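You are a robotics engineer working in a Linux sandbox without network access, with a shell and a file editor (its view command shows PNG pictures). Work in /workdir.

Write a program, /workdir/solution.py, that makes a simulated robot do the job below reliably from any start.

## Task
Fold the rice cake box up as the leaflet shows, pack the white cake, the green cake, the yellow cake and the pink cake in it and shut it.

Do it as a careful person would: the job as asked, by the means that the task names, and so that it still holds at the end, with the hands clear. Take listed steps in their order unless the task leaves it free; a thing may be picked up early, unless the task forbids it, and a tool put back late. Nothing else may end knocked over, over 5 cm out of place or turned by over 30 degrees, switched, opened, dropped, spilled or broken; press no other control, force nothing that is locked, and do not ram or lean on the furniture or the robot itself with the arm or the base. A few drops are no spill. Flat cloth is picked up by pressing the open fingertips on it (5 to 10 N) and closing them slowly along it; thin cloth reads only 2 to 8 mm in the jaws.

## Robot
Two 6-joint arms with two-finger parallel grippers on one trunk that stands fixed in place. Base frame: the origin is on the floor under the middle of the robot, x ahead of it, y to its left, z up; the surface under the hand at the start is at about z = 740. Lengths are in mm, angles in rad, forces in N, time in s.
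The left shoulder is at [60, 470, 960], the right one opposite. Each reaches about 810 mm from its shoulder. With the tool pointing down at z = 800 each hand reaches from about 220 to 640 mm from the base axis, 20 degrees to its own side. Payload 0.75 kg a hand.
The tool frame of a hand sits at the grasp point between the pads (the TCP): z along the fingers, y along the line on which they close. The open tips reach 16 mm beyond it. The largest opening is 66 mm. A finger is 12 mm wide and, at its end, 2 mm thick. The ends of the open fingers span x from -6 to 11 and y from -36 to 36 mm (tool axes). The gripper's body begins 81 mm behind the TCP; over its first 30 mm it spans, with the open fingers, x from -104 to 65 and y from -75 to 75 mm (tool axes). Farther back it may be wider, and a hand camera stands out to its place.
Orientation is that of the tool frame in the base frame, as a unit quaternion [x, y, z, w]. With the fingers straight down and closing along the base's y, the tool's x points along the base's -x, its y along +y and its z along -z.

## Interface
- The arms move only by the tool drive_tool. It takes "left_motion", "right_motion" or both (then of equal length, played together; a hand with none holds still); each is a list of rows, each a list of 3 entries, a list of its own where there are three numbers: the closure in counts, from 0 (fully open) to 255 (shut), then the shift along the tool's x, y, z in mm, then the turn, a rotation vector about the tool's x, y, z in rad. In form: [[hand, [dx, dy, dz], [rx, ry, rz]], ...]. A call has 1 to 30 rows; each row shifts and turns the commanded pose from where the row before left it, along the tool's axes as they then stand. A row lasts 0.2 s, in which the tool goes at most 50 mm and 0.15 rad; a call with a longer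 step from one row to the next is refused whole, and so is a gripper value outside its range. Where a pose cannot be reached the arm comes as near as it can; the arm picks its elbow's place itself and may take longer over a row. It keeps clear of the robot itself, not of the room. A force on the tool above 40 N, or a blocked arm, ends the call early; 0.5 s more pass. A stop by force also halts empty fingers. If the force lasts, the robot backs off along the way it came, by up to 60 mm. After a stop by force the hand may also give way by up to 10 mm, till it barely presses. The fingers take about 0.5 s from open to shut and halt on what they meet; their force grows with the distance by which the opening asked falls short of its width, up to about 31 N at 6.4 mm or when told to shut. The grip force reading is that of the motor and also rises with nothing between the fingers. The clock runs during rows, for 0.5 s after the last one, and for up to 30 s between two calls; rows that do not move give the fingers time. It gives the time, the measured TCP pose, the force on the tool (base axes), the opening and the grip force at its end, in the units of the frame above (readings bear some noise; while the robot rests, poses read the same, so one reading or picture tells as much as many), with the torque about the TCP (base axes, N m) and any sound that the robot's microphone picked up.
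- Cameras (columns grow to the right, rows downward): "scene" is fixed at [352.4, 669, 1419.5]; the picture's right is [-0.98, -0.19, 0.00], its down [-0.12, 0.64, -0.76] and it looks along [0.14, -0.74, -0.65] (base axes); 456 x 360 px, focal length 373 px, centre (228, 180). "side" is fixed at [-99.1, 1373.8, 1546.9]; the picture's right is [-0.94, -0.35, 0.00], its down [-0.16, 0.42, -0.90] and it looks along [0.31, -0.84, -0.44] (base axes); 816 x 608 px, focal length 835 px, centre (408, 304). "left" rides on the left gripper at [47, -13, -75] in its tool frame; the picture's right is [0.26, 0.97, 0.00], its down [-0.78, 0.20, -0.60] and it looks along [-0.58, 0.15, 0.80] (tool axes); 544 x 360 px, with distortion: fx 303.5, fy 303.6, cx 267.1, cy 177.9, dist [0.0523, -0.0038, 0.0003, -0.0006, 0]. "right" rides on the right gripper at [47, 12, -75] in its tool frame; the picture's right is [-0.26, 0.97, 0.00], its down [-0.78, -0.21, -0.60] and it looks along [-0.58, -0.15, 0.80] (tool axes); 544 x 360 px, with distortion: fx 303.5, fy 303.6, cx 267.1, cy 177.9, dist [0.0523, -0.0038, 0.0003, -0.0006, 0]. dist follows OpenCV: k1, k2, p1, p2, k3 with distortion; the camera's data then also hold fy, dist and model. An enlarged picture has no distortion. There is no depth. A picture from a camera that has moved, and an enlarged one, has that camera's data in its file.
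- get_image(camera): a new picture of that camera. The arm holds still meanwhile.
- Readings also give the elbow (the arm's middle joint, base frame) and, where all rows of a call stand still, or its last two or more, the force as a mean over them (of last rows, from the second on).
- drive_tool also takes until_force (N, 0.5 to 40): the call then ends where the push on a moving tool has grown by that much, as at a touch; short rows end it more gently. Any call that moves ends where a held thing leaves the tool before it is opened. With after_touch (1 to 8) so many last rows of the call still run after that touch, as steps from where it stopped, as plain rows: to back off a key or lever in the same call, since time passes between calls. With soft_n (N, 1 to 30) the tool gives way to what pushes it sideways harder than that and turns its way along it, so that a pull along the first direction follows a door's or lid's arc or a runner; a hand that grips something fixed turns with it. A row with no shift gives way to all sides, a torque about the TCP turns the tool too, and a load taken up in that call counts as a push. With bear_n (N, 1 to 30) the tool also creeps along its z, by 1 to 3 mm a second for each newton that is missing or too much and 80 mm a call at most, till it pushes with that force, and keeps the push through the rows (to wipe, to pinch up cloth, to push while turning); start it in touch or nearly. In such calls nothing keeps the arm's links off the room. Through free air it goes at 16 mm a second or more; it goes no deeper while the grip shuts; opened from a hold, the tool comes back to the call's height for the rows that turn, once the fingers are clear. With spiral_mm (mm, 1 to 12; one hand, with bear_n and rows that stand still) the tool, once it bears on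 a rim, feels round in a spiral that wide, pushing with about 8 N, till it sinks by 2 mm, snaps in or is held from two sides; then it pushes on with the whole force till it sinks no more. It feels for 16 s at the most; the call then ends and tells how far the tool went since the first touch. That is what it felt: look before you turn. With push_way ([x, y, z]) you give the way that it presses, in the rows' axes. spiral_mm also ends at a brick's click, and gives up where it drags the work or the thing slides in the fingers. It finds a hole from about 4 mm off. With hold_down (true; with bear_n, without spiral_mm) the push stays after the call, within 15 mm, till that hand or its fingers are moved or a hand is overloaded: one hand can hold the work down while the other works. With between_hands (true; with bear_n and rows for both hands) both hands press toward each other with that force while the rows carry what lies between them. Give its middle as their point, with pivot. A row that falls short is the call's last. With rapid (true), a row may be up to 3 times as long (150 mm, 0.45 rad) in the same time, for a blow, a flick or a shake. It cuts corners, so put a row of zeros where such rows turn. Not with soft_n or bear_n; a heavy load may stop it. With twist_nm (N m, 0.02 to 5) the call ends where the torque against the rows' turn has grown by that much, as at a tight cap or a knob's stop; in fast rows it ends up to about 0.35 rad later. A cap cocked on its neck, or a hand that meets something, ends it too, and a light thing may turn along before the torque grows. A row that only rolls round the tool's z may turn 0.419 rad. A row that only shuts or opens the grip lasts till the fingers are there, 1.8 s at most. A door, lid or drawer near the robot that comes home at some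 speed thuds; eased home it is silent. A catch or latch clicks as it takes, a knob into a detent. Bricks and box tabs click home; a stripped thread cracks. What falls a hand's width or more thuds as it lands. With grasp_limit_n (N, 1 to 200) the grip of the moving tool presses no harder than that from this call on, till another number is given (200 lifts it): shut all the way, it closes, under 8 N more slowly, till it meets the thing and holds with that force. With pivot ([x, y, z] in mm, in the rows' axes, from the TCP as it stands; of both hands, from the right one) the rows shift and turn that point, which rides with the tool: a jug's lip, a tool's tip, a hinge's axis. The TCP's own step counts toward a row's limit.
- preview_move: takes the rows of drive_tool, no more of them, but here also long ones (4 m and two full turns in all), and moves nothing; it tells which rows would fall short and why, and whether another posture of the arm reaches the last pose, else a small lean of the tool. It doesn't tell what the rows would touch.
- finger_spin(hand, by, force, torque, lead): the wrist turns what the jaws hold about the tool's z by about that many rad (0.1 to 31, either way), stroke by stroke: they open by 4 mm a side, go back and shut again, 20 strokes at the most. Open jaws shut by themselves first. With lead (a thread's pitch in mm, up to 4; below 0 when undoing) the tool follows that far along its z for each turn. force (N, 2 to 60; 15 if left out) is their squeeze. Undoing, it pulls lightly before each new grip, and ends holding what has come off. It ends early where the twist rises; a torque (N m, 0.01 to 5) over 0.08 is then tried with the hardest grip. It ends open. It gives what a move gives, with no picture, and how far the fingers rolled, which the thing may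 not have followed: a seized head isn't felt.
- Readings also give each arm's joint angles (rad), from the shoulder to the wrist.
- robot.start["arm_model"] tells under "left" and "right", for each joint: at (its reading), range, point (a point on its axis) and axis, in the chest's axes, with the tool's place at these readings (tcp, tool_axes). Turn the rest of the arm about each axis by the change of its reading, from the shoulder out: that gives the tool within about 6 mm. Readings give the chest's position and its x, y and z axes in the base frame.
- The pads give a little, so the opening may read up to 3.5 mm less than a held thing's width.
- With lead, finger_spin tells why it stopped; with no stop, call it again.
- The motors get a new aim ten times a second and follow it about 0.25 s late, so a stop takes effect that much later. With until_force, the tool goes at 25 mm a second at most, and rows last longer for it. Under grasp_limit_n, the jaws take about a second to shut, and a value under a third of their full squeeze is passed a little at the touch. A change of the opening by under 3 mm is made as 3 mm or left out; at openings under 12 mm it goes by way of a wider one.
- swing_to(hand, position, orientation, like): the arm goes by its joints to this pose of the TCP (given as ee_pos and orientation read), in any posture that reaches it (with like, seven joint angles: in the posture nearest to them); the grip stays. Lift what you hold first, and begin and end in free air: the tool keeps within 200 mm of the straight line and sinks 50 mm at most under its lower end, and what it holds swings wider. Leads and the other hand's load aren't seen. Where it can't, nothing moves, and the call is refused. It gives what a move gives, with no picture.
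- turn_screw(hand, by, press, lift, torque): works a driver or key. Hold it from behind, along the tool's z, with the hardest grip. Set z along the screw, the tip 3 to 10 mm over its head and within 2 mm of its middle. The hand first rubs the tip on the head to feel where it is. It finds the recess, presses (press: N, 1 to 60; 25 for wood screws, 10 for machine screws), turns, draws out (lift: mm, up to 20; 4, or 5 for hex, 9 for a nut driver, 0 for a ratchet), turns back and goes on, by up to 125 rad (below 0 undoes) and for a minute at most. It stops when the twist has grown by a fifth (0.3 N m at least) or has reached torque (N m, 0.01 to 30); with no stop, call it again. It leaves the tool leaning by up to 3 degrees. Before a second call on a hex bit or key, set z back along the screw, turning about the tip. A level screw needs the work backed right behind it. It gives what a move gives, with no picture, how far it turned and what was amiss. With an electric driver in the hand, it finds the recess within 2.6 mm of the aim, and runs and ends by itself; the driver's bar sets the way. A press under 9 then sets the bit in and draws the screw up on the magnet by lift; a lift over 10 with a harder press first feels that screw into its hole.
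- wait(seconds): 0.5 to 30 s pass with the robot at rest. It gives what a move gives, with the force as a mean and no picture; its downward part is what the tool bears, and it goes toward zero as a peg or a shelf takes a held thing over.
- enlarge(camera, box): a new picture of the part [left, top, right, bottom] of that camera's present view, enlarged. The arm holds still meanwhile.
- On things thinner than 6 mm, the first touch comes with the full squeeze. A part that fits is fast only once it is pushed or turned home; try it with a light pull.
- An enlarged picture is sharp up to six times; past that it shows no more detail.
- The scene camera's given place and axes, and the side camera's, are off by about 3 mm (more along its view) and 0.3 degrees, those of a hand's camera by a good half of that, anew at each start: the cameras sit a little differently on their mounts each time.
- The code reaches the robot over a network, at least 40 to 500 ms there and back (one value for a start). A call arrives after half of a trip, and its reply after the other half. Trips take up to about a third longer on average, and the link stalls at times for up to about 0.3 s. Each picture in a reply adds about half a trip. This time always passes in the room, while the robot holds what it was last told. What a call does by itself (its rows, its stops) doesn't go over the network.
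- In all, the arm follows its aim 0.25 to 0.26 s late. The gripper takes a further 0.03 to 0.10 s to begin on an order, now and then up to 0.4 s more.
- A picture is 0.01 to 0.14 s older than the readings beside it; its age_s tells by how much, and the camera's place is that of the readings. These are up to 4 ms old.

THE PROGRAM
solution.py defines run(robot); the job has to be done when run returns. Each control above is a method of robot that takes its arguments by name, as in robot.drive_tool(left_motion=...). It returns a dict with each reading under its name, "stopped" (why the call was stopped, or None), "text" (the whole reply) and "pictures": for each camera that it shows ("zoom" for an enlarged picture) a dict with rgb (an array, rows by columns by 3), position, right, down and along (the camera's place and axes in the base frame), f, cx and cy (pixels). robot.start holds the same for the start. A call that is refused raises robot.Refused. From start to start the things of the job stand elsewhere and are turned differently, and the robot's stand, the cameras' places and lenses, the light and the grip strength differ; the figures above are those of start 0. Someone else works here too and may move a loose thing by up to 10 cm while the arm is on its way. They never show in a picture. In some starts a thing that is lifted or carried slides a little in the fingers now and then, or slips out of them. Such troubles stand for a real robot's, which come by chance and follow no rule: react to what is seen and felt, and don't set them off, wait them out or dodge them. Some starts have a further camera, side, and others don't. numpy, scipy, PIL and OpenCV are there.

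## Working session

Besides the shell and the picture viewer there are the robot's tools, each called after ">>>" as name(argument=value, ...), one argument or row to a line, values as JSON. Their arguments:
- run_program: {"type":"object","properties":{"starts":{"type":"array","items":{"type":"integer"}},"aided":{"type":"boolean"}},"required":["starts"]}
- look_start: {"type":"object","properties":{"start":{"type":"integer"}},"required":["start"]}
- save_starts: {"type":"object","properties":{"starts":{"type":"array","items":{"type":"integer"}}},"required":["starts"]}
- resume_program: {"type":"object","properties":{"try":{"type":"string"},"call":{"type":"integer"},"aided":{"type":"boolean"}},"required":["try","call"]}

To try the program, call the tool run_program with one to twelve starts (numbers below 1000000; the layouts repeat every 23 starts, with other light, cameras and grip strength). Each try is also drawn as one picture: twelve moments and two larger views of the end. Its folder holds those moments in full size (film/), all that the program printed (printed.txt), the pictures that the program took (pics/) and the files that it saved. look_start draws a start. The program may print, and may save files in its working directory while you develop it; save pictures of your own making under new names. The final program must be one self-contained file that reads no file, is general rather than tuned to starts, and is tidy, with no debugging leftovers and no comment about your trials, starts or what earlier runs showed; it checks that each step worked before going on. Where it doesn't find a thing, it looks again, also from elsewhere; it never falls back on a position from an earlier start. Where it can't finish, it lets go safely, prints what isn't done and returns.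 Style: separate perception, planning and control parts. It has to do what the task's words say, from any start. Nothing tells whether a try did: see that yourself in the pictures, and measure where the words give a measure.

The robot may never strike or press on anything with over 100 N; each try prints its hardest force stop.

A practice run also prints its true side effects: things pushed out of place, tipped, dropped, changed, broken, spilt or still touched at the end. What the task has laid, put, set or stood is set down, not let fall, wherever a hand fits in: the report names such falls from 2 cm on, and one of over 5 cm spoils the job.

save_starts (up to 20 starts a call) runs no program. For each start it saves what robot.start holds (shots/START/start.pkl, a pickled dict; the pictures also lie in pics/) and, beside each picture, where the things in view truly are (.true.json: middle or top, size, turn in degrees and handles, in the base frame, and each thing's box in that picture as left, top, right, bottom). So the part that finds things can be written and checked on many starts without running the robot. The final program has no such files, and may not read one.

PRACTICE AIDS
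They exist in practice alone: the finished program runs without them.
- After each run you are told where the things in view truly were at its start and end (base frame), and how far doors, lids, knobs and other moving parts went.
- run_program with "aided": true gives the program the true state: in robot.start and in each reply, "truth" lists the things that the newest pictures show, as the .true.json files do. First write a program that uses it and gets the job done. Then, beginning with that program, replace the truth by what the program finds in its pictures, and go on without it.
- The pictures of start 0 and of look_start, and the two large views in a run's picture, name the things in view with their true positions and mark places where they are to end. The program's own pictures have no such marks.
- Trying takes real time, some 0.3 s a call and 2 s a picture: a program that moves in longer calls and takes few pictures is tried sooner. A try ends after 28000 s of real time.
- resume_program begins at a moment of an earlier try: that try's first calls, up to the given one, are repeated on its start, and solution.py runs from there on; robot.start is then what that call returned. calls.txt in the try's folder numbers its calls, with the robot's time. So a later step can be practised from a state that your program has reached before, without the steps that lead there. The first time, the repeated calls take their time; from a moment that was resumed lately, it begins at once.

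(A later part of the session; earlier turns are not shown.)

>>> run_program(
  starts=[0,25,32,35,39,41],
  aided=true,
)

```text
start 0: the program ran to its end; ended at 295 s after 144 calls; force stops 1, the hardest at 40 N; side effects: none; picture: runs/071_start0/film.png
truly, at the start (base frame, mm): rice cake box middle [314.0, 114.0, 741.0], turned -113.0 degrees; white cake middle [425.0, -285.0, 767.0], turned 56.0 degrees; rice cake box inside top [315.0, 113.0, 743.0], turned -113.0 degrees; green cake middle [476.0, -204.0, 767.0], turned 64.0 degrees; yellow cake middle [344.0, -234.0, 767.0], turned 52.0 degrees; pink cake middle [395.0, -153.0, 767.0], turned 60.0 degrees; rice cake box back wall middle [412.0, 72.0, 741.0], turned to -0.0 degrees (shut 90.0, open 0.0); rice cake box right side middle [270.0, 12.0, 741.0], turned to 0.0 degrees (shut 90.0, open 0.0); rice cake box right back ear middle [367.0, -30.0, 741.0], turned to 0.0 degrees (shut 90.0, open 0.0); cake board middle [410.0, -219.0, 746.0], turned 58.0 degrees; rice cake box left side middle [357.0, 216.0, 741.0], turned to 0.0 degrees (shut 90.0, open 0.0); rice cake box front wall middle [216.0, 156.0, 741.0], turned to -0.0 degrees (shut 90.0, open 0.0); rice cake box left back ear middle [455.0, 174.0, 741.0], turned to 0.0 degrees (shut 90.0, open 0.0); rice cake box lid middle [504.0, 32.0, 741.0], turned to 0.0 degrees (shut 90.0, open 0.0); rice cake box right front ear middle [171.0, 54.0, 741.0], turned to -0.0 degrees (shut 90.0, open 0.0); rice cake box right lid wing middle [468.0, -62.0, 741.0], turned to 0.0 degrees (shut 90.0, open 0.0)
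truly, at the end (base frame, mm): rice cake box middle [295.0, 87.0, 741.0], turned -104.0 degrees; white cake middle [425.0, -287.0, 767.0], turned 56.0 degrees; rice cake box inside top [297.0, 87.0, 743.0], turned -104.0 degrees; green cake middle [476.0, -206.0, 767.0], turned 64.0 degrees; yellow cake middle [344.0, -236.0, 767.0], turned 52.0 degrees; pink cake middle [429.0, -151.0, 767.0], turned 76.0 degrees; rice cake box left side middle [317.0, 174.0, 766.0], turned to 81.7 degrees (shut 90.0, open 0.0); rice cake box left back ear middle [420.0, 150.0, 766.0], turned to -2.3 degrees (shut 90.0, open 0.0); rice cake box left front ear middle [214.0, 204.0, 765.0], turned to -6.7 degrees (shut 90.0, open 0.0); rice cake box back wall middle [398.0, 61.0, 742.0], turned to 0.0 degrees (shut 90.0, open 0.0); rice cake box front wall middle [192.0, 113.0, 742.0], turned to 0.6 degrees (shut 90.0, open 0.0); rice cake box wall top middle [165.0, 120.0, 742.0], turned to 0.5 degrees (shut 90.0, open 0.0); rice cake box inner wall middle [139.0, 126.0, 743.0], turned to 0.4 degrees (shut 90.0, open 0.0); rice cake box right side middle [268.0, -21.0, 742.0], turned to 0.4 degrees (shut 90.0, open 0.0); rice cake box left lid wing middle [524.0, 134.0, 742.0], turned to 0.3 degrees (shut 90.0, open 0.0); rice cake box lid middle [496.0, 37.0, 742.0], turned to -0.0 degrees (shut 90.0, open 0.0)
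truly, parts that move: rice cake box back wall turns from 90 (shut) to 0 (open) degrees: -0 at the start, -4.4 to 0.3 on the way, 0 at the end; rice cake box right side turns from 90 (shut) to 0 (open) degrees: 0 at the start, 0 to 0.6 on the way, 0.4 at the end; rice cake box right back ear turns from 90 (shut) to 0 (open) degrees: 0 at the start, 0 to 0.4 on the way, 0.2 at the end; rice cake box left side turns from 90 (shut) to 0 (open) degrees: 0 at the start, -0.1 to 144.4 on the way, 81.7 at the end; rice cake box front wall turns from 90 (shut) to 0 (open) degrees: -0 at the start, -0 to 1.1 on the way, 0.6 at the end; rice cake box left back ear turns from 90 (shut) to 0 (open) degrees: 0 at the start, -22.5 to 38.7 on the way, -2.3 at the end; rice cake box lid turns from 90 (shut) to 0 (open) degrees: 0 at the start, -0.3 to 0 on the way, -0 at the end; rice cake box right front ear turns from 90 (shut) to 0 (open) degrees: -0 at the start, -0 to 0.9 on the way, 0.7 at the end
END

start 25: the program ran to its end; ended at 265 s after 149 calls; force stops 1, the hardest at 40 N; side effects: none; picture: runs/071_start25/film.png
truly, at the start (base frame, mm): rice cake box middle [321.0, 238.0, 741.0], turned -89.0 degrees; white cake middle [445.0, -125.0, 767.0], turned 112.0 degrees; rice cake box inside top [323.0, 238.0, 743.0], turned -89.0 degrees; green cake middle [406.0, -37.0, 767.0], turned 120.0 degrees; yellow cake middle [357.0, -164.0, 767.0], turned 108.0 degrees; pink cake middle [318.0, -76.0, 767.0], turned 116.0 degrees; cake board middle [381.0, -101.0, 746.0], turned 114.0 degrees; rice cake box right side middle [324.0, 127.0, 741.0], turned to 0.0 degrees (shut 90.0, open 0.0); rice cake box right front ear middle [216.0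, 125.0, 741.0], turned to -0.0 degrees (shut 90.0, open 0.0); rice cake box front wall middle [215.0, 236.0, 741.0], turned to -0.0 degrees (shut 90.0, open 0.0); rice cake box right back ear middle [429.0, 130.0, 741.0], turned to 0.0 degrees (shut 90.0, open 0.0); rice cake box wall top middle [187.0, 235.0, 741.0], turned to -0.0 degrees (shut 90.0, open 0.0); rice cake box back wall middle [427.0, 241.0, 741.0], turned to -0.0 degrees (shut 90.0, open 0.0); rice cake box inner wall middle [160.0, 234.0, 741.0], turned to 0.0 degrees (shut 90.0, open 0.0); rice cake box left side middle [318.0, 350.0, 741.0], turned to 0.0 degrees (shut 90.0, open 0.0); rice cake box left front ear middle [211.0, 347.0, 741.0], turned to -0.0 degrees (shut 90.0, open 0.0)
truly, at the end (base frame, mm): rice cake box middle [394.0, 190.0, 742.0], turned -79.0 degrees; white cake middle [445.0, -125.0, 767.0], turned 112.0 degrees; rice cake box inside top [395.0, 190.0, 743.0], turned -79.0 degrees; green cake middle [406.0, -37.0, 767.0], turned 120.0 degrees; yellow cake middle [357.0, -164.0, 767.0], turned 108.0 degrees; pink cake middle [318.0, -76.0, 767.0], turned 116.0 degrees; rice cake box left side middle [377.0, 277.0, 766.0], turned to 84.6 degrees (shut 90.0, open 0.0); rice cake box left back ear middle [481.0, 299.0, 766.0], turned to -3.8 degrees (shut 90.0, open 0.0); rice cake box left front ear middle [271.0, 262.0, 765.0], turned to -9.1 degrees (shut 90.0, open 0.0); rice cake box back wall middle [498.0, 210.0, 742.0], turned to -0.0 degrees (shut 90.0, open 0.0); rice cake box front wall middle [289.0, 170.0, 742.0], turned to 0.2 degrees (shut 90.0, open 0.0); rice cake box wall top middle [262.0, 165.0, 742.0], turned to 0.7 degrees (shut 90.0, open 0.0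); rice cake box right side middle [414.0, 81.0, 742.0], turned to 0.5 degrees (shut 90.0, open 0.0); rice cake box inner wall middle [235.0, 160.0, 742.0], turned to -0.0 degrees (shut 90.0, open 0.0); rice cake box right back ear middle [518.0, 101.0, 742.0], turned to 0.3 degrees (shut 90.0, open 0.0); rice cake box right front ear middle [309.0, 61.0, 742.0], turned to 0.8 degrees (shut 90.0, open 0.0)
truly, parts that move: rice cake box right side turns from 90 (shut) to 0 (open) degrees: 0 at the start, 0 to 0.5 on the way, 0.5 at the end; rice cake box right front ear turns from 90 (shut) to 0 (open) degrees: -0 at the start, -0 to 1 on the way, 0.8 at the end; rice cake box front wall turns from 90 (shut) to 0 (open) degrees: -0 at the start, -0 to 1.3 on the way, 0.2 at the end; rice cake box right back ear turns from 90 (shut) to 0 (open) degrees: 0 at the start, 0 to 0.3 on the way, 0.3 at the end; rice cake box wall top turns from 90 (shut) to 0 (open) degrees: -0 at the start, -0 to 0.9 on the way, 0.7 at the end; rice cake box back wall turns from 90 (shut) to 0 (open) degrees: -0 at the start, -5.4 to 0.6 on the way, -0 at the end; rice cake box inner wall turns from 90 (shut) to 0 (open) degrees: 0 at the start, 0 to 0 on the way, -0 at the end; rice cake box left side turns from 90 (shut) to 0 (open) degrees: 0 at the start, -0.1 to 147.5 on the way, 84.6 at the end
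END

start 32: the program ran to its end; ended at 337 s after 164 calls; force stops 0; side effects: none; picture: runs/071_start32/film.png
truly, at the start (base frame, mm): rice cake box middle [269.0, 150.0, 741.0], turned -108.0 degrees; white cake middle [475.0, -230.0, 767.0], turned 82.0 degrees; rice cake box inside top [271.0, 149.0, 743.0], turned -108.0 degrees; green cake middle [485.0, -134.0, 767.0], turned 90.0 degrees; yellow cake middle [379.0, -220.0, 767.0], turned 78.0 degrees; pink cake middle [389.0, -124.0, 767.0], turned 86.0 degrees; rice cake box back wall middle [371.0, 118.0, 741.0], turned to -0.0 degrees (shut 90.0, open 0.0); rice cake box right back ear middle [336.0, 12.0, 741.0], turned to 0.0 degrees (shut 90.0, open 0.0); rice cake box right side middle [236.0, 44.0, 741.0], turned to 0.0 degrees (shut 90.0, open 0.0); cake board middle [432.0, -177.0, 746.0], turned 84.0 degrees; rice cake box lid middle [467.0, 87.0, 741.0], turned to 0.0 degrees (shut 90.0, open 0.0); rice cake box left back ear middle [403.0, 224.0, 741.0], turned to 0.0 degrees (shut 90.0, open 0.0); rice cake box right lid wing middle [439.0, -10.0, 741.0], turned to 0.0 degrees (shut 90.0, open 0.0); rice cake box left side middle [303.0, 256.0, 741.0], turned to 0.0 degrees (shut 90.0, open 0.0); rice cake box left lid wing middle [500.0, 182.0, 741.0], turned to 0.0 degrees (shut 90.0, open 0.0); rice cake box front wall middle [168.0, 182.0, 741.0], turned to -0.0 degrees (shut 90.0, open 0.0)
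truly, at the end (base frame, mm): rice cake box middle [328.0, 102.0, 741.0], turned -102.0 degrees; white cake middle [475.0, -230.0, 767.0], turned 82.0 degrees; rice cake box inside top [329.0, 102.0, 743.0], turned -102.0 degrees; green cake middle [485.0, -134.0, 767.0], turned 90.0 degrees; yellow cake middle [379.0, -220.0, 767.0], turned 78.0 degrees; pink cake middle [389.0, -124.0, 767.0], turned 86.0 degrees; rice cake box left side middle [345.0, 189.0, 766.0], turned to 86.2 degrees (shut 90.0, open 0.0); rice cake box left back ear middle [449.0, 171.0, 766.0], turned to -7.2 degrees (shut 90.0, open 0.0); rice cake box left front ear middle [242.0, 215.0, 766.0], turned to -10.1 degrees (shut 90.0, open 0.0); rice cake box back wall middle [432.0, 81.0, 742.0], turned to 0.0 degrees (shut 90.0, open 0.0); rice cake box front wall middle [224.0, 124.0, 742.0], turned to 0.2 degrees (shut 90.0, open 0.0); rice cake box wall top middle [196.0, 130.0, 742.0], turned to 0.2 degrees (shut 90.0, open 0.0); rice cake box inner wall middle [169.0, 135.0, 742.0], turned to -0.0 degrees (shut 90.0, open 0.0); rice cake box right side middle [305.0, -7.0, 742.0], turned to 0.5 degrees (shut 90.0, open 0.0); rice cake box left lid wing middle [554.0, 158.0, 742.0], turned to 0.2 degrees (shut 90.0, open 0.0); rice cake box lid middle [531.0, 60.0, 742.0], turned to -0.0 degrees (shut 90.0, open 0.0)
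truly, parts that move: rice cake box back wall turns from 90 (shut) to 0 (open) degrees: -0 at the start, -6.8 to 0.2 on the way, 0 at the end; rice cake box right back ear turns from 90 (shut) to 0 (open) degrees: 0 at the start, 0 to 0.4 on the way, 0.3 at the end; rice cake box right side turns from 90 (shut) to 0 (open) degrees: 0 at the start, 0 to 0.6 on the way, 0.5 at the end; rice cake box lid turns from 90 (shut) to 0 (open) degrees: 0 at the start, -0.1 to 0.3 on the way, -0 at the end; rice cake box left back ear turns from 90 (shut) to 0 (open) degrees: 0 at the start, -28.9 to 39.1 on the way, -7.2 at the end; rice cake box right lid wing turns from 90 (shut) to 0 (open) degrees: 0 at the start, 0 to 0.2 on the way, 0.2 at the end; rice cake box left side turns from 90 (shut) to 0 (open) degrees: 0 at the start, -0.1 to 148.3 on the way, 86.2 at the end; rice cake box left lid wing turns from 90 (shut) to 0 (open) degrees: 0 at the start, 0 to 0.2 on the way, 0.2 at the end
END

start 35: the program ran to its end; ended at 279 s after 127 calls; force stops 0; side effects: none; picture: runs/071_start35/film.png
truly, at the start (base frame, mm): rice cake box middle [446.0, 266.0, 741.0], turned -16.0 degrees; white cake middle [464.0, -113.0, 767.0], turned 93.0 degrees; rice cake box inside top [447.0, 268.0, 743.0], turned -16.0 degrees; green cake middle [455.0, -18.0, 767.0], turned 101.0 degrees; yellow cake middle [368.0, -122.0, 767.0], turned 89.0 degrees; pink cake middle [360.0, -26.0, 767.0], turned 97.0 degrees; rice cake box left front ear middle [311.0, 193.0, 741.0], turned to -0.0 degrees (shut 90.0, open 0.0); rice cake box front wall middle [418.0, 164.0, 741.0], turned to -0.0 degrees (shut 90.0, open 0.0); cake board middle [412.0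, -70.0, 746.0], turned 95.0 degrees; rice cake box wall top middle [410.0, 137.0, 741.0], turned to -0.0 degrees (shut 90.0, open 0.0); rice cake box left side middle [339.0, 296.0, 741.0], turned to 0.0 degrees (shut 90.0, open 0.0); rice cake box inner wall middle [403.0, 111.0, 741.0], turned to -0.0 degrees (shut 90.0, open 0.0); rice cake box right front ear middle [524.0, 133.0, 741.0], turned to -0.0 degrees (shut 90.0, open 0.0); rice cake box right side middle [553.0, 236.0, 741.0], turned to 0.0 degrees (shut 90.0, open 0.0); rice cake box left back ear middle [368.0, 398.0, 741.0], turned to 0.0 degrees (shut 90.0, open 0.0); rice cake box back wall middle [475.0, 369.0, 741.0], turned to -0.0 degrees (shut 90.0, open 0.0)
truly, at the end (base frame, mm): rice cake box middle [492.0, 264.0, 742.0], turned -11.0 degrees; white cake middle [464.0, -113.0, 767.0], turned 93.0 degrees; rice cake box inside top [492.0, 266.0, 743.0], turned -11.0 degrees; green cake middle [455.0, -18.0, 767.0], turned 101.0 degrees; yellow cake middle [368.0, -122.0, 767.0], turned 89.0 degrees; pink cake middle [360.0, -26.0, 767.0], turned 97.0 degrees; rice cake box left side middle [405.0, 281.0, 766.0], turned to 85.8 degrees (shut 90.0, open 0.0); rice cake box left back ear middle [423.0, 385.0, 766.0], turned to -4.7 degrees (shut 90.0, open 0.0); rice cake box left front ear middle [380.0, 177.0, 766.0], turned to -9.0 degrees (shut 90.0, open 0.0); rice cake box back wall middle [512.0, 369.0, 742.0], turned to -0.0 degrees (shut 90.0, open 0.0); rice cake box front wall middle [471.0, 160.0, 742.0], turned to 0.2 degrees (shut 90.0, open 0.0); rice cake box wall top middle [466.0, 133.0, 742.0], turned to 0.3 degrees (shut 90.0, open 0.0); rice cake box inner wall middle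 [460.0, 106.0, 742.0], turned to -0.0 degrees (shut 90.0, open 0.0); rice cake box left lid wing middle [433.0, 490.0, 742.0], turned to 0.2 degrees (shut 90.0, open 0.0); rice cake box right side middle [601.0, 243.0, 742.0], turned to 0.4 degrees (shut 90.0, open 0.0); rice cake box lid middle [532.0, 468.0, 741.0], turned to 0.0 degrees (shut 90.0, open 0.0)
truly, parts that move: rice cake box left front ear turns from 90 (shut) to 0 (open) degrees: -0 at the start, -29.4 to -0 on the way, -9 at the end; rice cake box front wall turns from 90 (shut) to 0 (open) degrees: -0 at the start, -0 to 1.1 on the way, 0.2 at the end; rice cake box wall top turns from 90 (shut) to 0 (open) degrees: -0 at the start, -0 to 0.5 on the way, 0.3 at the end; rice cake box left side turns from 90 (shut) to 0 (open) degrees: 0 at the start, -0.2 to 149 on the way, 85.8 at the end; rice cake box inner wall turns from 90 (shut) to 0 (open) degrees: -0 at the start, -0 to -0 on the way, -0 at the end; rice cake box right front ear turns from 90 (shut) to 0 (open) degrees: -0 at the start, -0 to 1.3 on the way, 0.8 at the end; rice cake box right side turns from 90 (shut) to 0 (open) degrees: 0 at the start, 0 to 0.4 on the way, 0.4 at the end; rice cake box left back ear turns from 90 (shut) to 0 (open) degrees: 0 at the start, -30 to 39 on the way, -4.7 at the end
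END

start 39: the program ran to its end; ended at 259 s after 142 calls; force stops 0; side effects: none; picture: runs/071_start39/film.png
truly, at the start (base frame, mm): rice cake box middle [370.0, 297.0, 741.0], turned -77.0 degrees; white cake middle [567.0, 4.0, 767.0], turned 169.0 degrees; rice cake box inside top [371.0, 297.0, 743.0], turned -77.0 degrees; green cake middle [472.0, 18.0, 767.0], turned 177.0 degrees; yellow cake middle [552.0, -91.0, 767.0], turned 165.0 degrees; pink cake middle [457.0, -77.0, 767.0], turned 173.0 degrees; rice cake box back wall middle [474.0, 320.0, 741.0], turned to -0.0 degrees (shut 90.0, open 0.0); rice cake box right side middle [394.0, 188.0, 741.0], turned to 0.0 degrees (shut 90.0, open 0.0); rice cake box right back ear middle [497.0, 211.0, 741.0], turned to 0.0 degrees (shut 90.0, open 0.0); rice cake box left side middle [346.0, 405.0, 741.0], turned to 0.0 degrees (shut 90.0, open 0.0); rice cake box front wall middle [266.0, 274.0, 741.0], turned to -0.0 degrees (shut 90.0, open 0.0); rice cake box left back ear middle [449.0, 428.0, 741.0], turned to 0.0 degrees (shut 90.0, open 0.0); rice cake box wall top middle [239.0, 268.0, 741.0], turned to -0.0 degrees (shut 90.0, open 0.0); rice cake box right front ear middle [289.0, 165.0, 741.0], turned to -0.0 degrees (shut 90.0, open 0.0); rice cake box lid middle [572.0, 342.0, 741.0], turned to 0.0 degrees (shut 90.0, open 0.0); rice cake box left front ear middle [241.0, 382.0, 741.0], turned to -0.0 degrees (shut 90.0, open 0.0)
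truly, at the end (base frame, mm): rice cake box middle [418.0, 234.0, 741.0], turned -69.0 degrees; white cake middle [567.0, 4.0, 767.0], turned 169.0 degrees; rice cake box inside top [420.0, 234.0, 743.0], turned -69.0 degrees; green cake middle [472.0, 18.0, 767.0], turned 177.0 degrees; yellow cake middle [552.0, -91.0, 767.0], turned 165.0 degrees; pink cake middle [457.0, -77.0, 767.0], turned 173.0 degrees; rice cake box left side middle [386.0, 316.0, 766.0], turned to 85.6 degrees (shut 90.0, open 0.0); rice cake box left back ear middle [483.0, 357.0, 766.0], turned to -4.9 degrees (shut 90.0, open 0.0); rice cake box left front ear middle [284.0, 281.0, 766.0], turned to -8.5 degrees (shut 90.0, open 0.0); rice cake box back wall middle [517.0, 272.0, 742.0], turned to 0.1 degrees (shut 90.0, open 0.0); rice cake box front wall middle [319.0, 195.0, 742.0], turned to 0.4 degrees (shut 90.0, open 0.0); rice cake box wall top middle [293.0, 184.0, 742.0], turned to 0.3 degrees (shut 90.0, open 0.0); rice cake box inner wall middle [268.0, 174.0, 742.0], turned to -0.0 degrees (shut 90.0, open 0.0); rice cake box left lid wing middle [577.0, 404.0, 742.0], turned to 0.3 degrees (shut 90.0, open 0.0); rice cake box right side middle [459.0, 130.0, 742.0], turned to 0.5 degrees (shut 90.0, open 0.0); rice cake box lid middle [611.0, 309.0, 742.0], turned to -0.2 degrees (shut 90.0, open 0.0)
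truly, parts that move: rice cake box back wall turns from 90 (shut) to 0 (open) degrees: -0 at the start, -4.8 to 0.3 on the way, 0.1 at the end; rice cake box right side turns from 90 (shut) to 0 (open) degrees: 0 at the start, 0 to 0.6 on the way, 0.5 at the end; rice cake box right back ear turns from 90 (shut) to 0 (open) degrees: 0 at the start, 0 to 0.2 on the way, 0.2 at the end; rice cake box left side turns from 90 (shut) to 0 (open) degrees: 0 at the start, -0.1 to 148.6 on the way, 85.6 at the end; rice cake box front wall turns from 90 (shut) to 0 (open) degrees: -0 at the start, -0.1 to 1.2 on the way, 0.4 at the end; rice cake box left back ear turns from 90 (shut) to 0 (open) degrees: 0 at the start, -28.9 to 39.7 on the way, -4.9 at the end; rice cake box wall top turns from 90 (shut) to 0 (open) degrees: -0 at the start, -0 to 0.5 on the way, 0.3 at the end; rice cake box right front ear turns from 90 (shut) to 0 (open) degrees: -0 at the start, -0 to 0.8 on the way, 0.8 at the end
END

start 41: the program ran to its end; ended at 295 s after 177 calls; force stops 1, the hardest at 40 N; side effects: none; picture: runs/071_start41/film.png
truly, at the start (base frame, mm): rice cake box middle [308.0, 280.0, 741.0], turned -104.0 degrees; white cake middle [313.0, -112.0, 767.0], turned -12.0 degrees; rice cake box inside top [310.0, 280.0, 743.0], turned -104.0 degrees; green cake middle [408.0, -129.0, 767.0], turned -4.0 degrees; yellow cake middle [329.0, -18.0, 767.0], turned -16.0 degrees; pink cake middle [424.0, -34.0, 767.0], turned -8.0 degrees; cake board middle [369.0, -73.0, 746.0], turned -10.0 degrees; rice cake box left back ear middle [438.0, 362.0, 741.0], turned to 0.0 degrees (shut 90.0, open 0.0); rice cake box right back ear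 middle [384.0, 147.0, 741.0], turned to 0.0 degrees (shut 90.0, open 0.0); rice cake box left side middle [335.0, 388.0, 741.0], turned to 0.0 degrees (shut 90.0, open 0.0); rice cake box back wall middle [411.0, 254.0, 741.0], turned to -0.0 degrees (shut 90.0, open 0.0); rice cake box right side middle [281.0, 172.0, 741.0], turned to 0.0 degrees (shut 90.0, open 0.0); rice cake box left lid wing middle [537.0, 327.0, 741.0], turned to 0.0 degrees (shut 90.0, open 0.0); rice cake box right lid wing middle [488.0, 131.0, 741.0], turned to 0.0 degrees (shut 90.0, open 0.0); rice cake box lid middle [509.0, 230.0, 741.0], turned to 0.0 degrees (shut 90.0, open 0.0); rice cake box left front ear middle [231.0, 414.0, 741.0], turned to -0.0 degrees (shut 90.0, open 0.0)
truly, at the end (base frame, mm): rice cake box middle [339.0, 202.0, 742.0], turned -108.0 degrees; white cake middle [313.0, -112.0, 767.0], turned -12.0 degrees; rice cake box inside top [340.0, 202.0, 743.0], turned -108.0 degrees; green cake middle [408.0, -129.0, 767.0], turned -4.0 degrees; yellow cake middle [329.0, -18.0, 767.0], turned -16.0 degrees; pink cake middle [424.0, -34.0, 767.0], turned -8.0 degrees; rice cake box left side middle [367.0, 287.0, 766.0], turned to 84.1 degrees (shut 90.0, open 0.0); rice cake box left back ear middle [467.0, 255.0, 766.0], turned to -2.7 degrees (shut 90.0, open 0.0); rice cake box left front ear middle [266.0, 323.0, 766.0], turned to -5.3 degrees (shut 90.0, open 0.0); rice cake box back wall middle [439.0, 169.0, 742.0], turned to -0.0 degrees (shut 90.0, open 0.0); rice cake box front wall middle [238.0, 236.0, 742.0], turned to 0.1 degrees (shut 90.0, open 0.0); rice cake box wall top middle [211.0, 245.0, 742.0], turned to 0.2 degrees (shut 90.0,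 open 0.0); rice cake box inner wall middle [185.0, 254.0, 742.0], turned to 0.0 degrees (shut 90.0, open 0.0); rice cake box left lid wing middle [570.0, 232.0, 742.0], turned to 0.3 degrees (shut 90.0, open 0.0); rice cake box right side middle [303.0, 97.0, 742.0], turned to 0.6 degrees (shut 90.0, open 0.0); rice cake box lid middle [535.0, 137.0, 741.0], turned to 0.0 degrees (shut 90.0, open 0.0)
truly, parts that move: rice cake box left back ear turns from 90 (shut) to 0 (open) degrees: 0 at the start, -23.6 to 39.1 on the way, -2.7 at the end; rice cake box right back ear turns from 90 (shut) to 0 (open) degrees: 0 at the start, 0 to 0.6 on the way, 0.5 at the end; rice cake box left side turns from 90 (shut) to 0 (open) degrees: 0 at the start, -0.1 to 146.7 on the way, 84.1 at the end; rice cake box back wall turns from 90 (shut) to 0 (open) degrees: -0 at the start, -6.5 to 0.6 on the way, -0 at the end; rice cake box right side turns from 90 (shut) to 0 (open) degrees: 0 at the start, 0 to 0.6 on the way, 0.6 at the end; rice cake box left lid wing turns from 90 (shut) to 0 (open) degrees: 0 at the start, 0 to 0.3 on the way, 0.3 at the end; rice cake box right lid wing turns from 90 (shut) to 0 (open) degrees: 0 at the start, 0 to 0.2 on the way, 0.2 at the end; rice cake box lid turns from 90 (shut) to 0 (open) degrees: 0 at the start, -0.1 to 0.1 on the way, 0 at the end
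END
```

```bash
cd /workdir; cat > dev/brief.py <<'EOF'
import sys,re
"""short form of a log"""
for path in sys.argv[1:]:
    print('#',path); last=''
    for l in open(f'/workdir/runs/{path}/log.txt'):
        n,_,l=l.rstrip().partition(' ')
        if l.startswith('cake') and int(n)<70 or (l.startswith('look') and l.split()[1] in('lSC','rSC') and int(n)<60): continue
        if l.startswith('reach'): last=l[6:];continue
        if l.startswith('look') and last and 'Slide' not in last: continue
        if l.startswith('seated'): l=last+' '+re.sub(r'A/B.*F \[\S+ \S+ (\S+)\]',r'F\1',l[7:]);last=''
        elif l.startswith('gripped'): l=last+' '+re.sub(r'A/B.*(gap \S+).*q',r'\1',l);last=''
        elif l.startswith('look'):
            if last: l=last;last=''
            else: l=re.sub(r'look \S+ (\d+/\d+)\S*',r'  \1',l).replace('.0','')
        elif l.startswith('STOP'): l=l[:95]
        print(n,l[:190])
EOF
python3 dev/brief.py 071_start0 071_start25 071_start32 071_start41
```

```text
# 071_start0
0 ===== 0 finding the blank t=0 cpu=0
0   438/524 [317 106 -22.9]
49 ===== 1 prying up the left back ear t=156 cpu=12
57 Straddle m=11 l+1+1 -0 d=4 lift=0 F24.4 q [38, 47, 76, -3, 62, -79]
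62 pry 50 -4:61/5/20 12:58/5/12 22:58/4/10 30:54/8/8 38:53/6/8
65   298/352 [309 110 -19.8] err[-0 -5 0] beL=13(14)
65 ===== 2 prying up the left back ear's root t=188 cpu=14
71 Straddle m=22 l+1+1 0 d=12 lift=0 F21.4 q [37, 41, 89, -1, 52, 13]
76 pry 50 -4:60/5/22 12:59/6/20 22:58/5/23 30:57/7/24 38:56/8/26
79   263/316 [308 106 -19.5] err[-1 -5 -0] sL=12(12)
79 ===== 3 raising the left side t=212 cpu=15
85 Straddle m=22 l+1+1 13 d=13 lift=0 F22.4 q [41, 30, 111, 0, 39, 16]
92 fold 71 -3:62/5/22 6:59/5/21 15:58/7/25 24:57/8/26 33:55/7/25 38:54/5/21 38:54/8/23
95   282/329 [309 106 -19.5] err[-0 -4 -1] sL=29(28)
101 Straddle m=22 l+1+1 29 d=18 lift=0 F20.9 q [42, 30, 110, 0, 40, 17]
109 fold 145 -3:58/7/22 6:56/7/21 15:52/5/23 24:43/0/24 33:35/0/27 38:24/0/28 38:14/0/20 38:11/5/20
112   250/308 [306 92 -18.9] err[0 -4 0] sL=67(66) beL=9(9)
118 Straddle m=22 l+1+1 67 d=42 lift=0 F13.2 q [48, 33, 105, -4, 44, 28]
122 STOP stopped in row 3 (left hand): the force on the tool passed its limit at 40 N (the readings
127   228/258 [297 86 -15.3] err[-0 -4 -0] feL=2(-1)
133 Straddle m=22 l+1+1 68 d=42 lift=0 F14.1 q [50, 32, 106, -4, 43, 33]
141 fold 158 0:55/1/12 9:47/0/13 18:40/6/17 27:32/1/15 29:25/8/20 29:20/8/18 29:20/8/18 29:20/8/20
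144   263/320 [295 83 -14.5] err[0 -4 -1] sL=83(82) feL=-6(-7) beL=-2(-2)
144 END t=294 cpu=21
# 071_start25
0 ===== 0 finding the blank t=0 cpu=0
0   497/576 [320 238 1.5]
43 ===== 1 prying up the left back ear t=118 cpu=12
43 route [323 237 1.4] -> [253 181 1.4] 6 0s
48 Slide m=19 l-1+1
56   215/229 [263 184 4.8] err[-1 -2 -0]
62 Straddle m=17 l+1+1 0 d=4 lift=0 F31 q [29, 27, 118, 0, 39, -58]
67 pry 50 -4:58/5/24 12:57/6/9 22:57/5/12 30:55/9/21 38:54/7/24
70   323/369 [265 178 7.8] err[1 -2 -0] beL=14(14)
70 ===== 2 prying up the left back ear's root t=163 cpu=15
76 Straddle m=22 l+1+1 0 d=12 lift=0 F22.4 q [31, 23, 125, 2, 31, 34]
81 pry 50 -4:60/6/31 12:59/7/24 22:57/8/27 30:56/5/30 38:55/8/29
84   287/307 [271 173 9.8] err[1 -2 -0] sL=17(16) beL=19(22)
84 ===== 3 raising the left side t=186 cpu=17
84 route [271 173 9.8] -> [383 229 9.8] 9 0s
87 Slide m=22 l+1+1
95   329/346 [384 224 7.6] err[0 -1 -0] beL=21(22)
101 Straddle m=22 l+1+1 17 d=14 lift=0 F20.6 q [23, 25, 122, 2, 32, 26]
109 fold 78 -3:61/5/20 6:59/5/22 15:58/6/26 24:56/6/24 33:53/5/26 38:52/5/26 38:51/5/18 38:51/5/19
112   324/330 [386 221 7.5] err[0 -2 -0] sL=36(36)
118 Straddle m=22 l+1+1 36 d=21 lift=0 F20.8 q [26, 26, 119, -3, 36, 34]
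126 fold 147 0:60/5/18 9:57/8/20 18:49/4/23 27:38/0/26 36:29/0/31 38:20/0/21 38:13/8/25 38:12/7/16
129   294/290 [387 211 8.1] err[-0 -2 0] sL=73(73) beL=6(6)
135 Straddle m=22 l+1+1 73 d=47 lift=0 F12.4 q [30, 28, 114, -3, 38, 39]
143 fold 156 0:54/2/12 9:46/6/19 18:39/2/22 26:34/10/25 26:30/11/20 26:25/7/21 26:25/9/23 26:25/8/22
144 STOP stopped in row 1 (left hand): the force on the tool passed its limit at 40 N (the readings
149   286/298 [394 188 10.5] err[0 -2 -1] sL=85(85) feL=-6(-9) beL=-4(-4)
149 END t=264 cpu=24
# 071_start32
0 ===== 0 finding the blank t=0 cpu=0
0   424/538 [273 152 -17.7]
49 ===== 1 prying up the left back ear t=156 cpu=12
49 route [270 149 -17.6] -> [326 135 -17.6] 5 0s
53 Slide m=22 l+1+1
61   262/335 [331 132 -18] err[2 -1 -0]
61 route [331 132 -18.0] -> [345 146 -18.0] 2 0s
64 Slide m=22 l+1+1
72   282/311 [346 144 -19] err[1 -1 0]
72 route [346 144 -19.0] -> [332 144 -19.0] 2 0s
75 Slide m=22 l+1+1
83   262/330 [332 140 -18.2] err[2 -2 -0]
89 Straddle m=9 l+1+1 0 d=4 lift=0 F28.1 q [32, 44, 81, 0, 58, -83]
94 pry 50 -4:56/6/22 12:54/7/11 22:54/6/11 30:54/6/10 38:54/6/13
97   298/349 [330 138 -15.6] err[1 -1 -1] beL=14(14)
97 ===== 2 prying up the left back ear's root t=231 cpu=17
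103 Straddle m=22 l+1+1 0 d=12 lift=0 F24.2 q [32, 39, 92, 2, 48, 8]
108 pry 50 -4:60/6/24 12:59/8/24 22:58/6/26 30:57/6/26 38:55/6/29
111   256/288 [332 128 -13.3] err[1 -1 -0] sL=17(17)
111 ===== 3 raising the left side t=256 cpu=18
117 Straddle m=22 l+1+1 17 d=14 lift=0 F23.5 q [37, 29, 113, 3, 37, 14]
125 fold 79 -3:60/6/23 6:59/7/23 15:57/7/26 24:55/7/22 33:53/4/25 38:51/6/24 38:51/5/22 38:51/5/21
128   266/315 [333 126 -13.2] err[1 -1 -0] sL=36(37)
134 Straddle m=22 l+1+1 36 d=21 lift=0 F20.8 q [40, 30, 110, -2, 40, 21]
144 fold 146 0:60/6/20 9:56/4/23 18:49/5/20 27:39/0/28 36:29/0/26 38:21/3/27 38:15/6/18 38:13/7/19 38:13/6/18 38:13/7/17
147   246/274 [330 114 -12.5] err[1 -1 -1] sL=79(79) beL=5(4)
153 Straddle m=22 l+1+1 79 d=51 lift=0 F14.8 q [45, 32, 106, -1, 42, 26]
161 fold 159 0:55/2/14 9:49/6/18 18:42/3/18 26:37/4/26 26:33/8/18 26:27/7/22 26:26/9/23 26:25/8/28
164   266/304 [329 101 -11.9] err[1 -1 0] sL=87(86) feL=-10(-10) beL=-7(-7)
164 END t=336 cpu=23
# 071_start41
0 ===== 0 finding the blank t=0 cpu=0
0   406/520 [304 277 -14.2]
5   >> left hand out of reach, approached as far as the arm can: row 16 (row 16: the arm would meet the robot's body; short by 4.0 mm and 0.035 rad)
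43 ===== 1 prying up the left back ear t=109 cpu=11
43 route [313 279 -13.7] -> [257 475 -13.7] 15 0s
47 Slide m=19 l+1+1
55 LOST lr 0/388 [255 477 -14.2] err[-48 181 2.0]
57   136/923 [310 300 -15.2] err[7 4 1]
57 route [310 300 -15.2] -> [268 482 -15.2] 14 0s
60 Slide m=21 l+1+1
68 LOST lr 16/397,18/397 [270 484 -16.0] err[-14.0 64 10.0]
70   684/826 [290 424 -25.2] err[6 4 1]
76 Straddle m=12 l-1+1 -0 d=4 lift=0 F24.8 q [1, 30, 112, -3, 43, 68]
81 pry 50 -4:60/7/25 12:57/5/9 22:56/6/9 30:54/5/9 38:54/4/24
84   302/325 [284 431 -27.4] err[6 3 1] beL=14(14)
84 ===== 2 prying up the left back ear's root t=178 cpu=22
90 Straddle m=22 l+1+1 0 d=12 lift=0 F25.2 q [-1, 27, 117, 1, 40, -32]
95 pry 50 -4:60/4/23 12:58/6/8 22:57/7/13 30:56/5/19 38:55/4/26
98   302/366 [284 428 -26] err[7 3 0] sL=12(12)
98 ===== 3 raising the left side t=200 cpu=23
98 route [284 428 -26.0] -> [354 260 -26.0] 13 0s
101 Slide m=22 l+1+1
104 STOP stopped in row 17 (left hand): the force on the tool passed its limit at 40 N (the reading
109 LOST lr 4/378,4/378,6/368,6/367,4/376,4/374,6/368,5/364 [284 428 -25.9] err[-63 156 -4.0]
111   738/867 [355 276 -21.3] err[8 4 1]
117 Straddle m=22 l+1+1 11 d=13 lift=0 F19.4 q [16, 26, 119, 2, 37, -9]
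124 fold 73 -3:59/7/22 6:58/5/6 15:57/6/20 24:55/6/22 33:54/7/26 38:53/4/25 38:52/7/21
127   328/354 [355 271 -20.4] err[7 4 1] sL=28(28)
133 Straddle m=22 l+1+1 27 d=17 lift=0 F18.7 q [17, 26, 120, 3, 37, -7]
141 fold 145 -3:58/5/21 6:52/5/8 15:46/6/24 24:43/5/25 33:40/4/24 38:28/0/22 38:19/0/29 38:9/0/20
144   308/323 [351 251 -20.4] err[7 4 1] sL=57(57)
150 Straddle m=22 l+1+1 57 d=34 lift=0 F17.6 q [25, 26, 119, -3, 38, 6]
157 fold 161 0:55/0/17 9:47/0/18 18:37/0/20 27:30/4/25 36:21/0/19 38:16/9/25 38:14/6/14
160   297/324 [350 226 -18.8] err[8 4 0] sL=75(74)
166 Straddle m=22 l+1+1 76 d=49 lift=0 F15.9 q [31, 27, 117, -3, 39, 13]
174 fold 157 0:53/1/16 9:47/6/17 18:39/4/18 26:35/5/25 26:29/6/17 26:25/8/22 26:26/8/20 26:25/8/21
177   272/316 [346 207 -17.9] err[7 5 0] sL=85(84) feL=-5(-5) beL=1(-3)
177 END t=295 cpu=36
```

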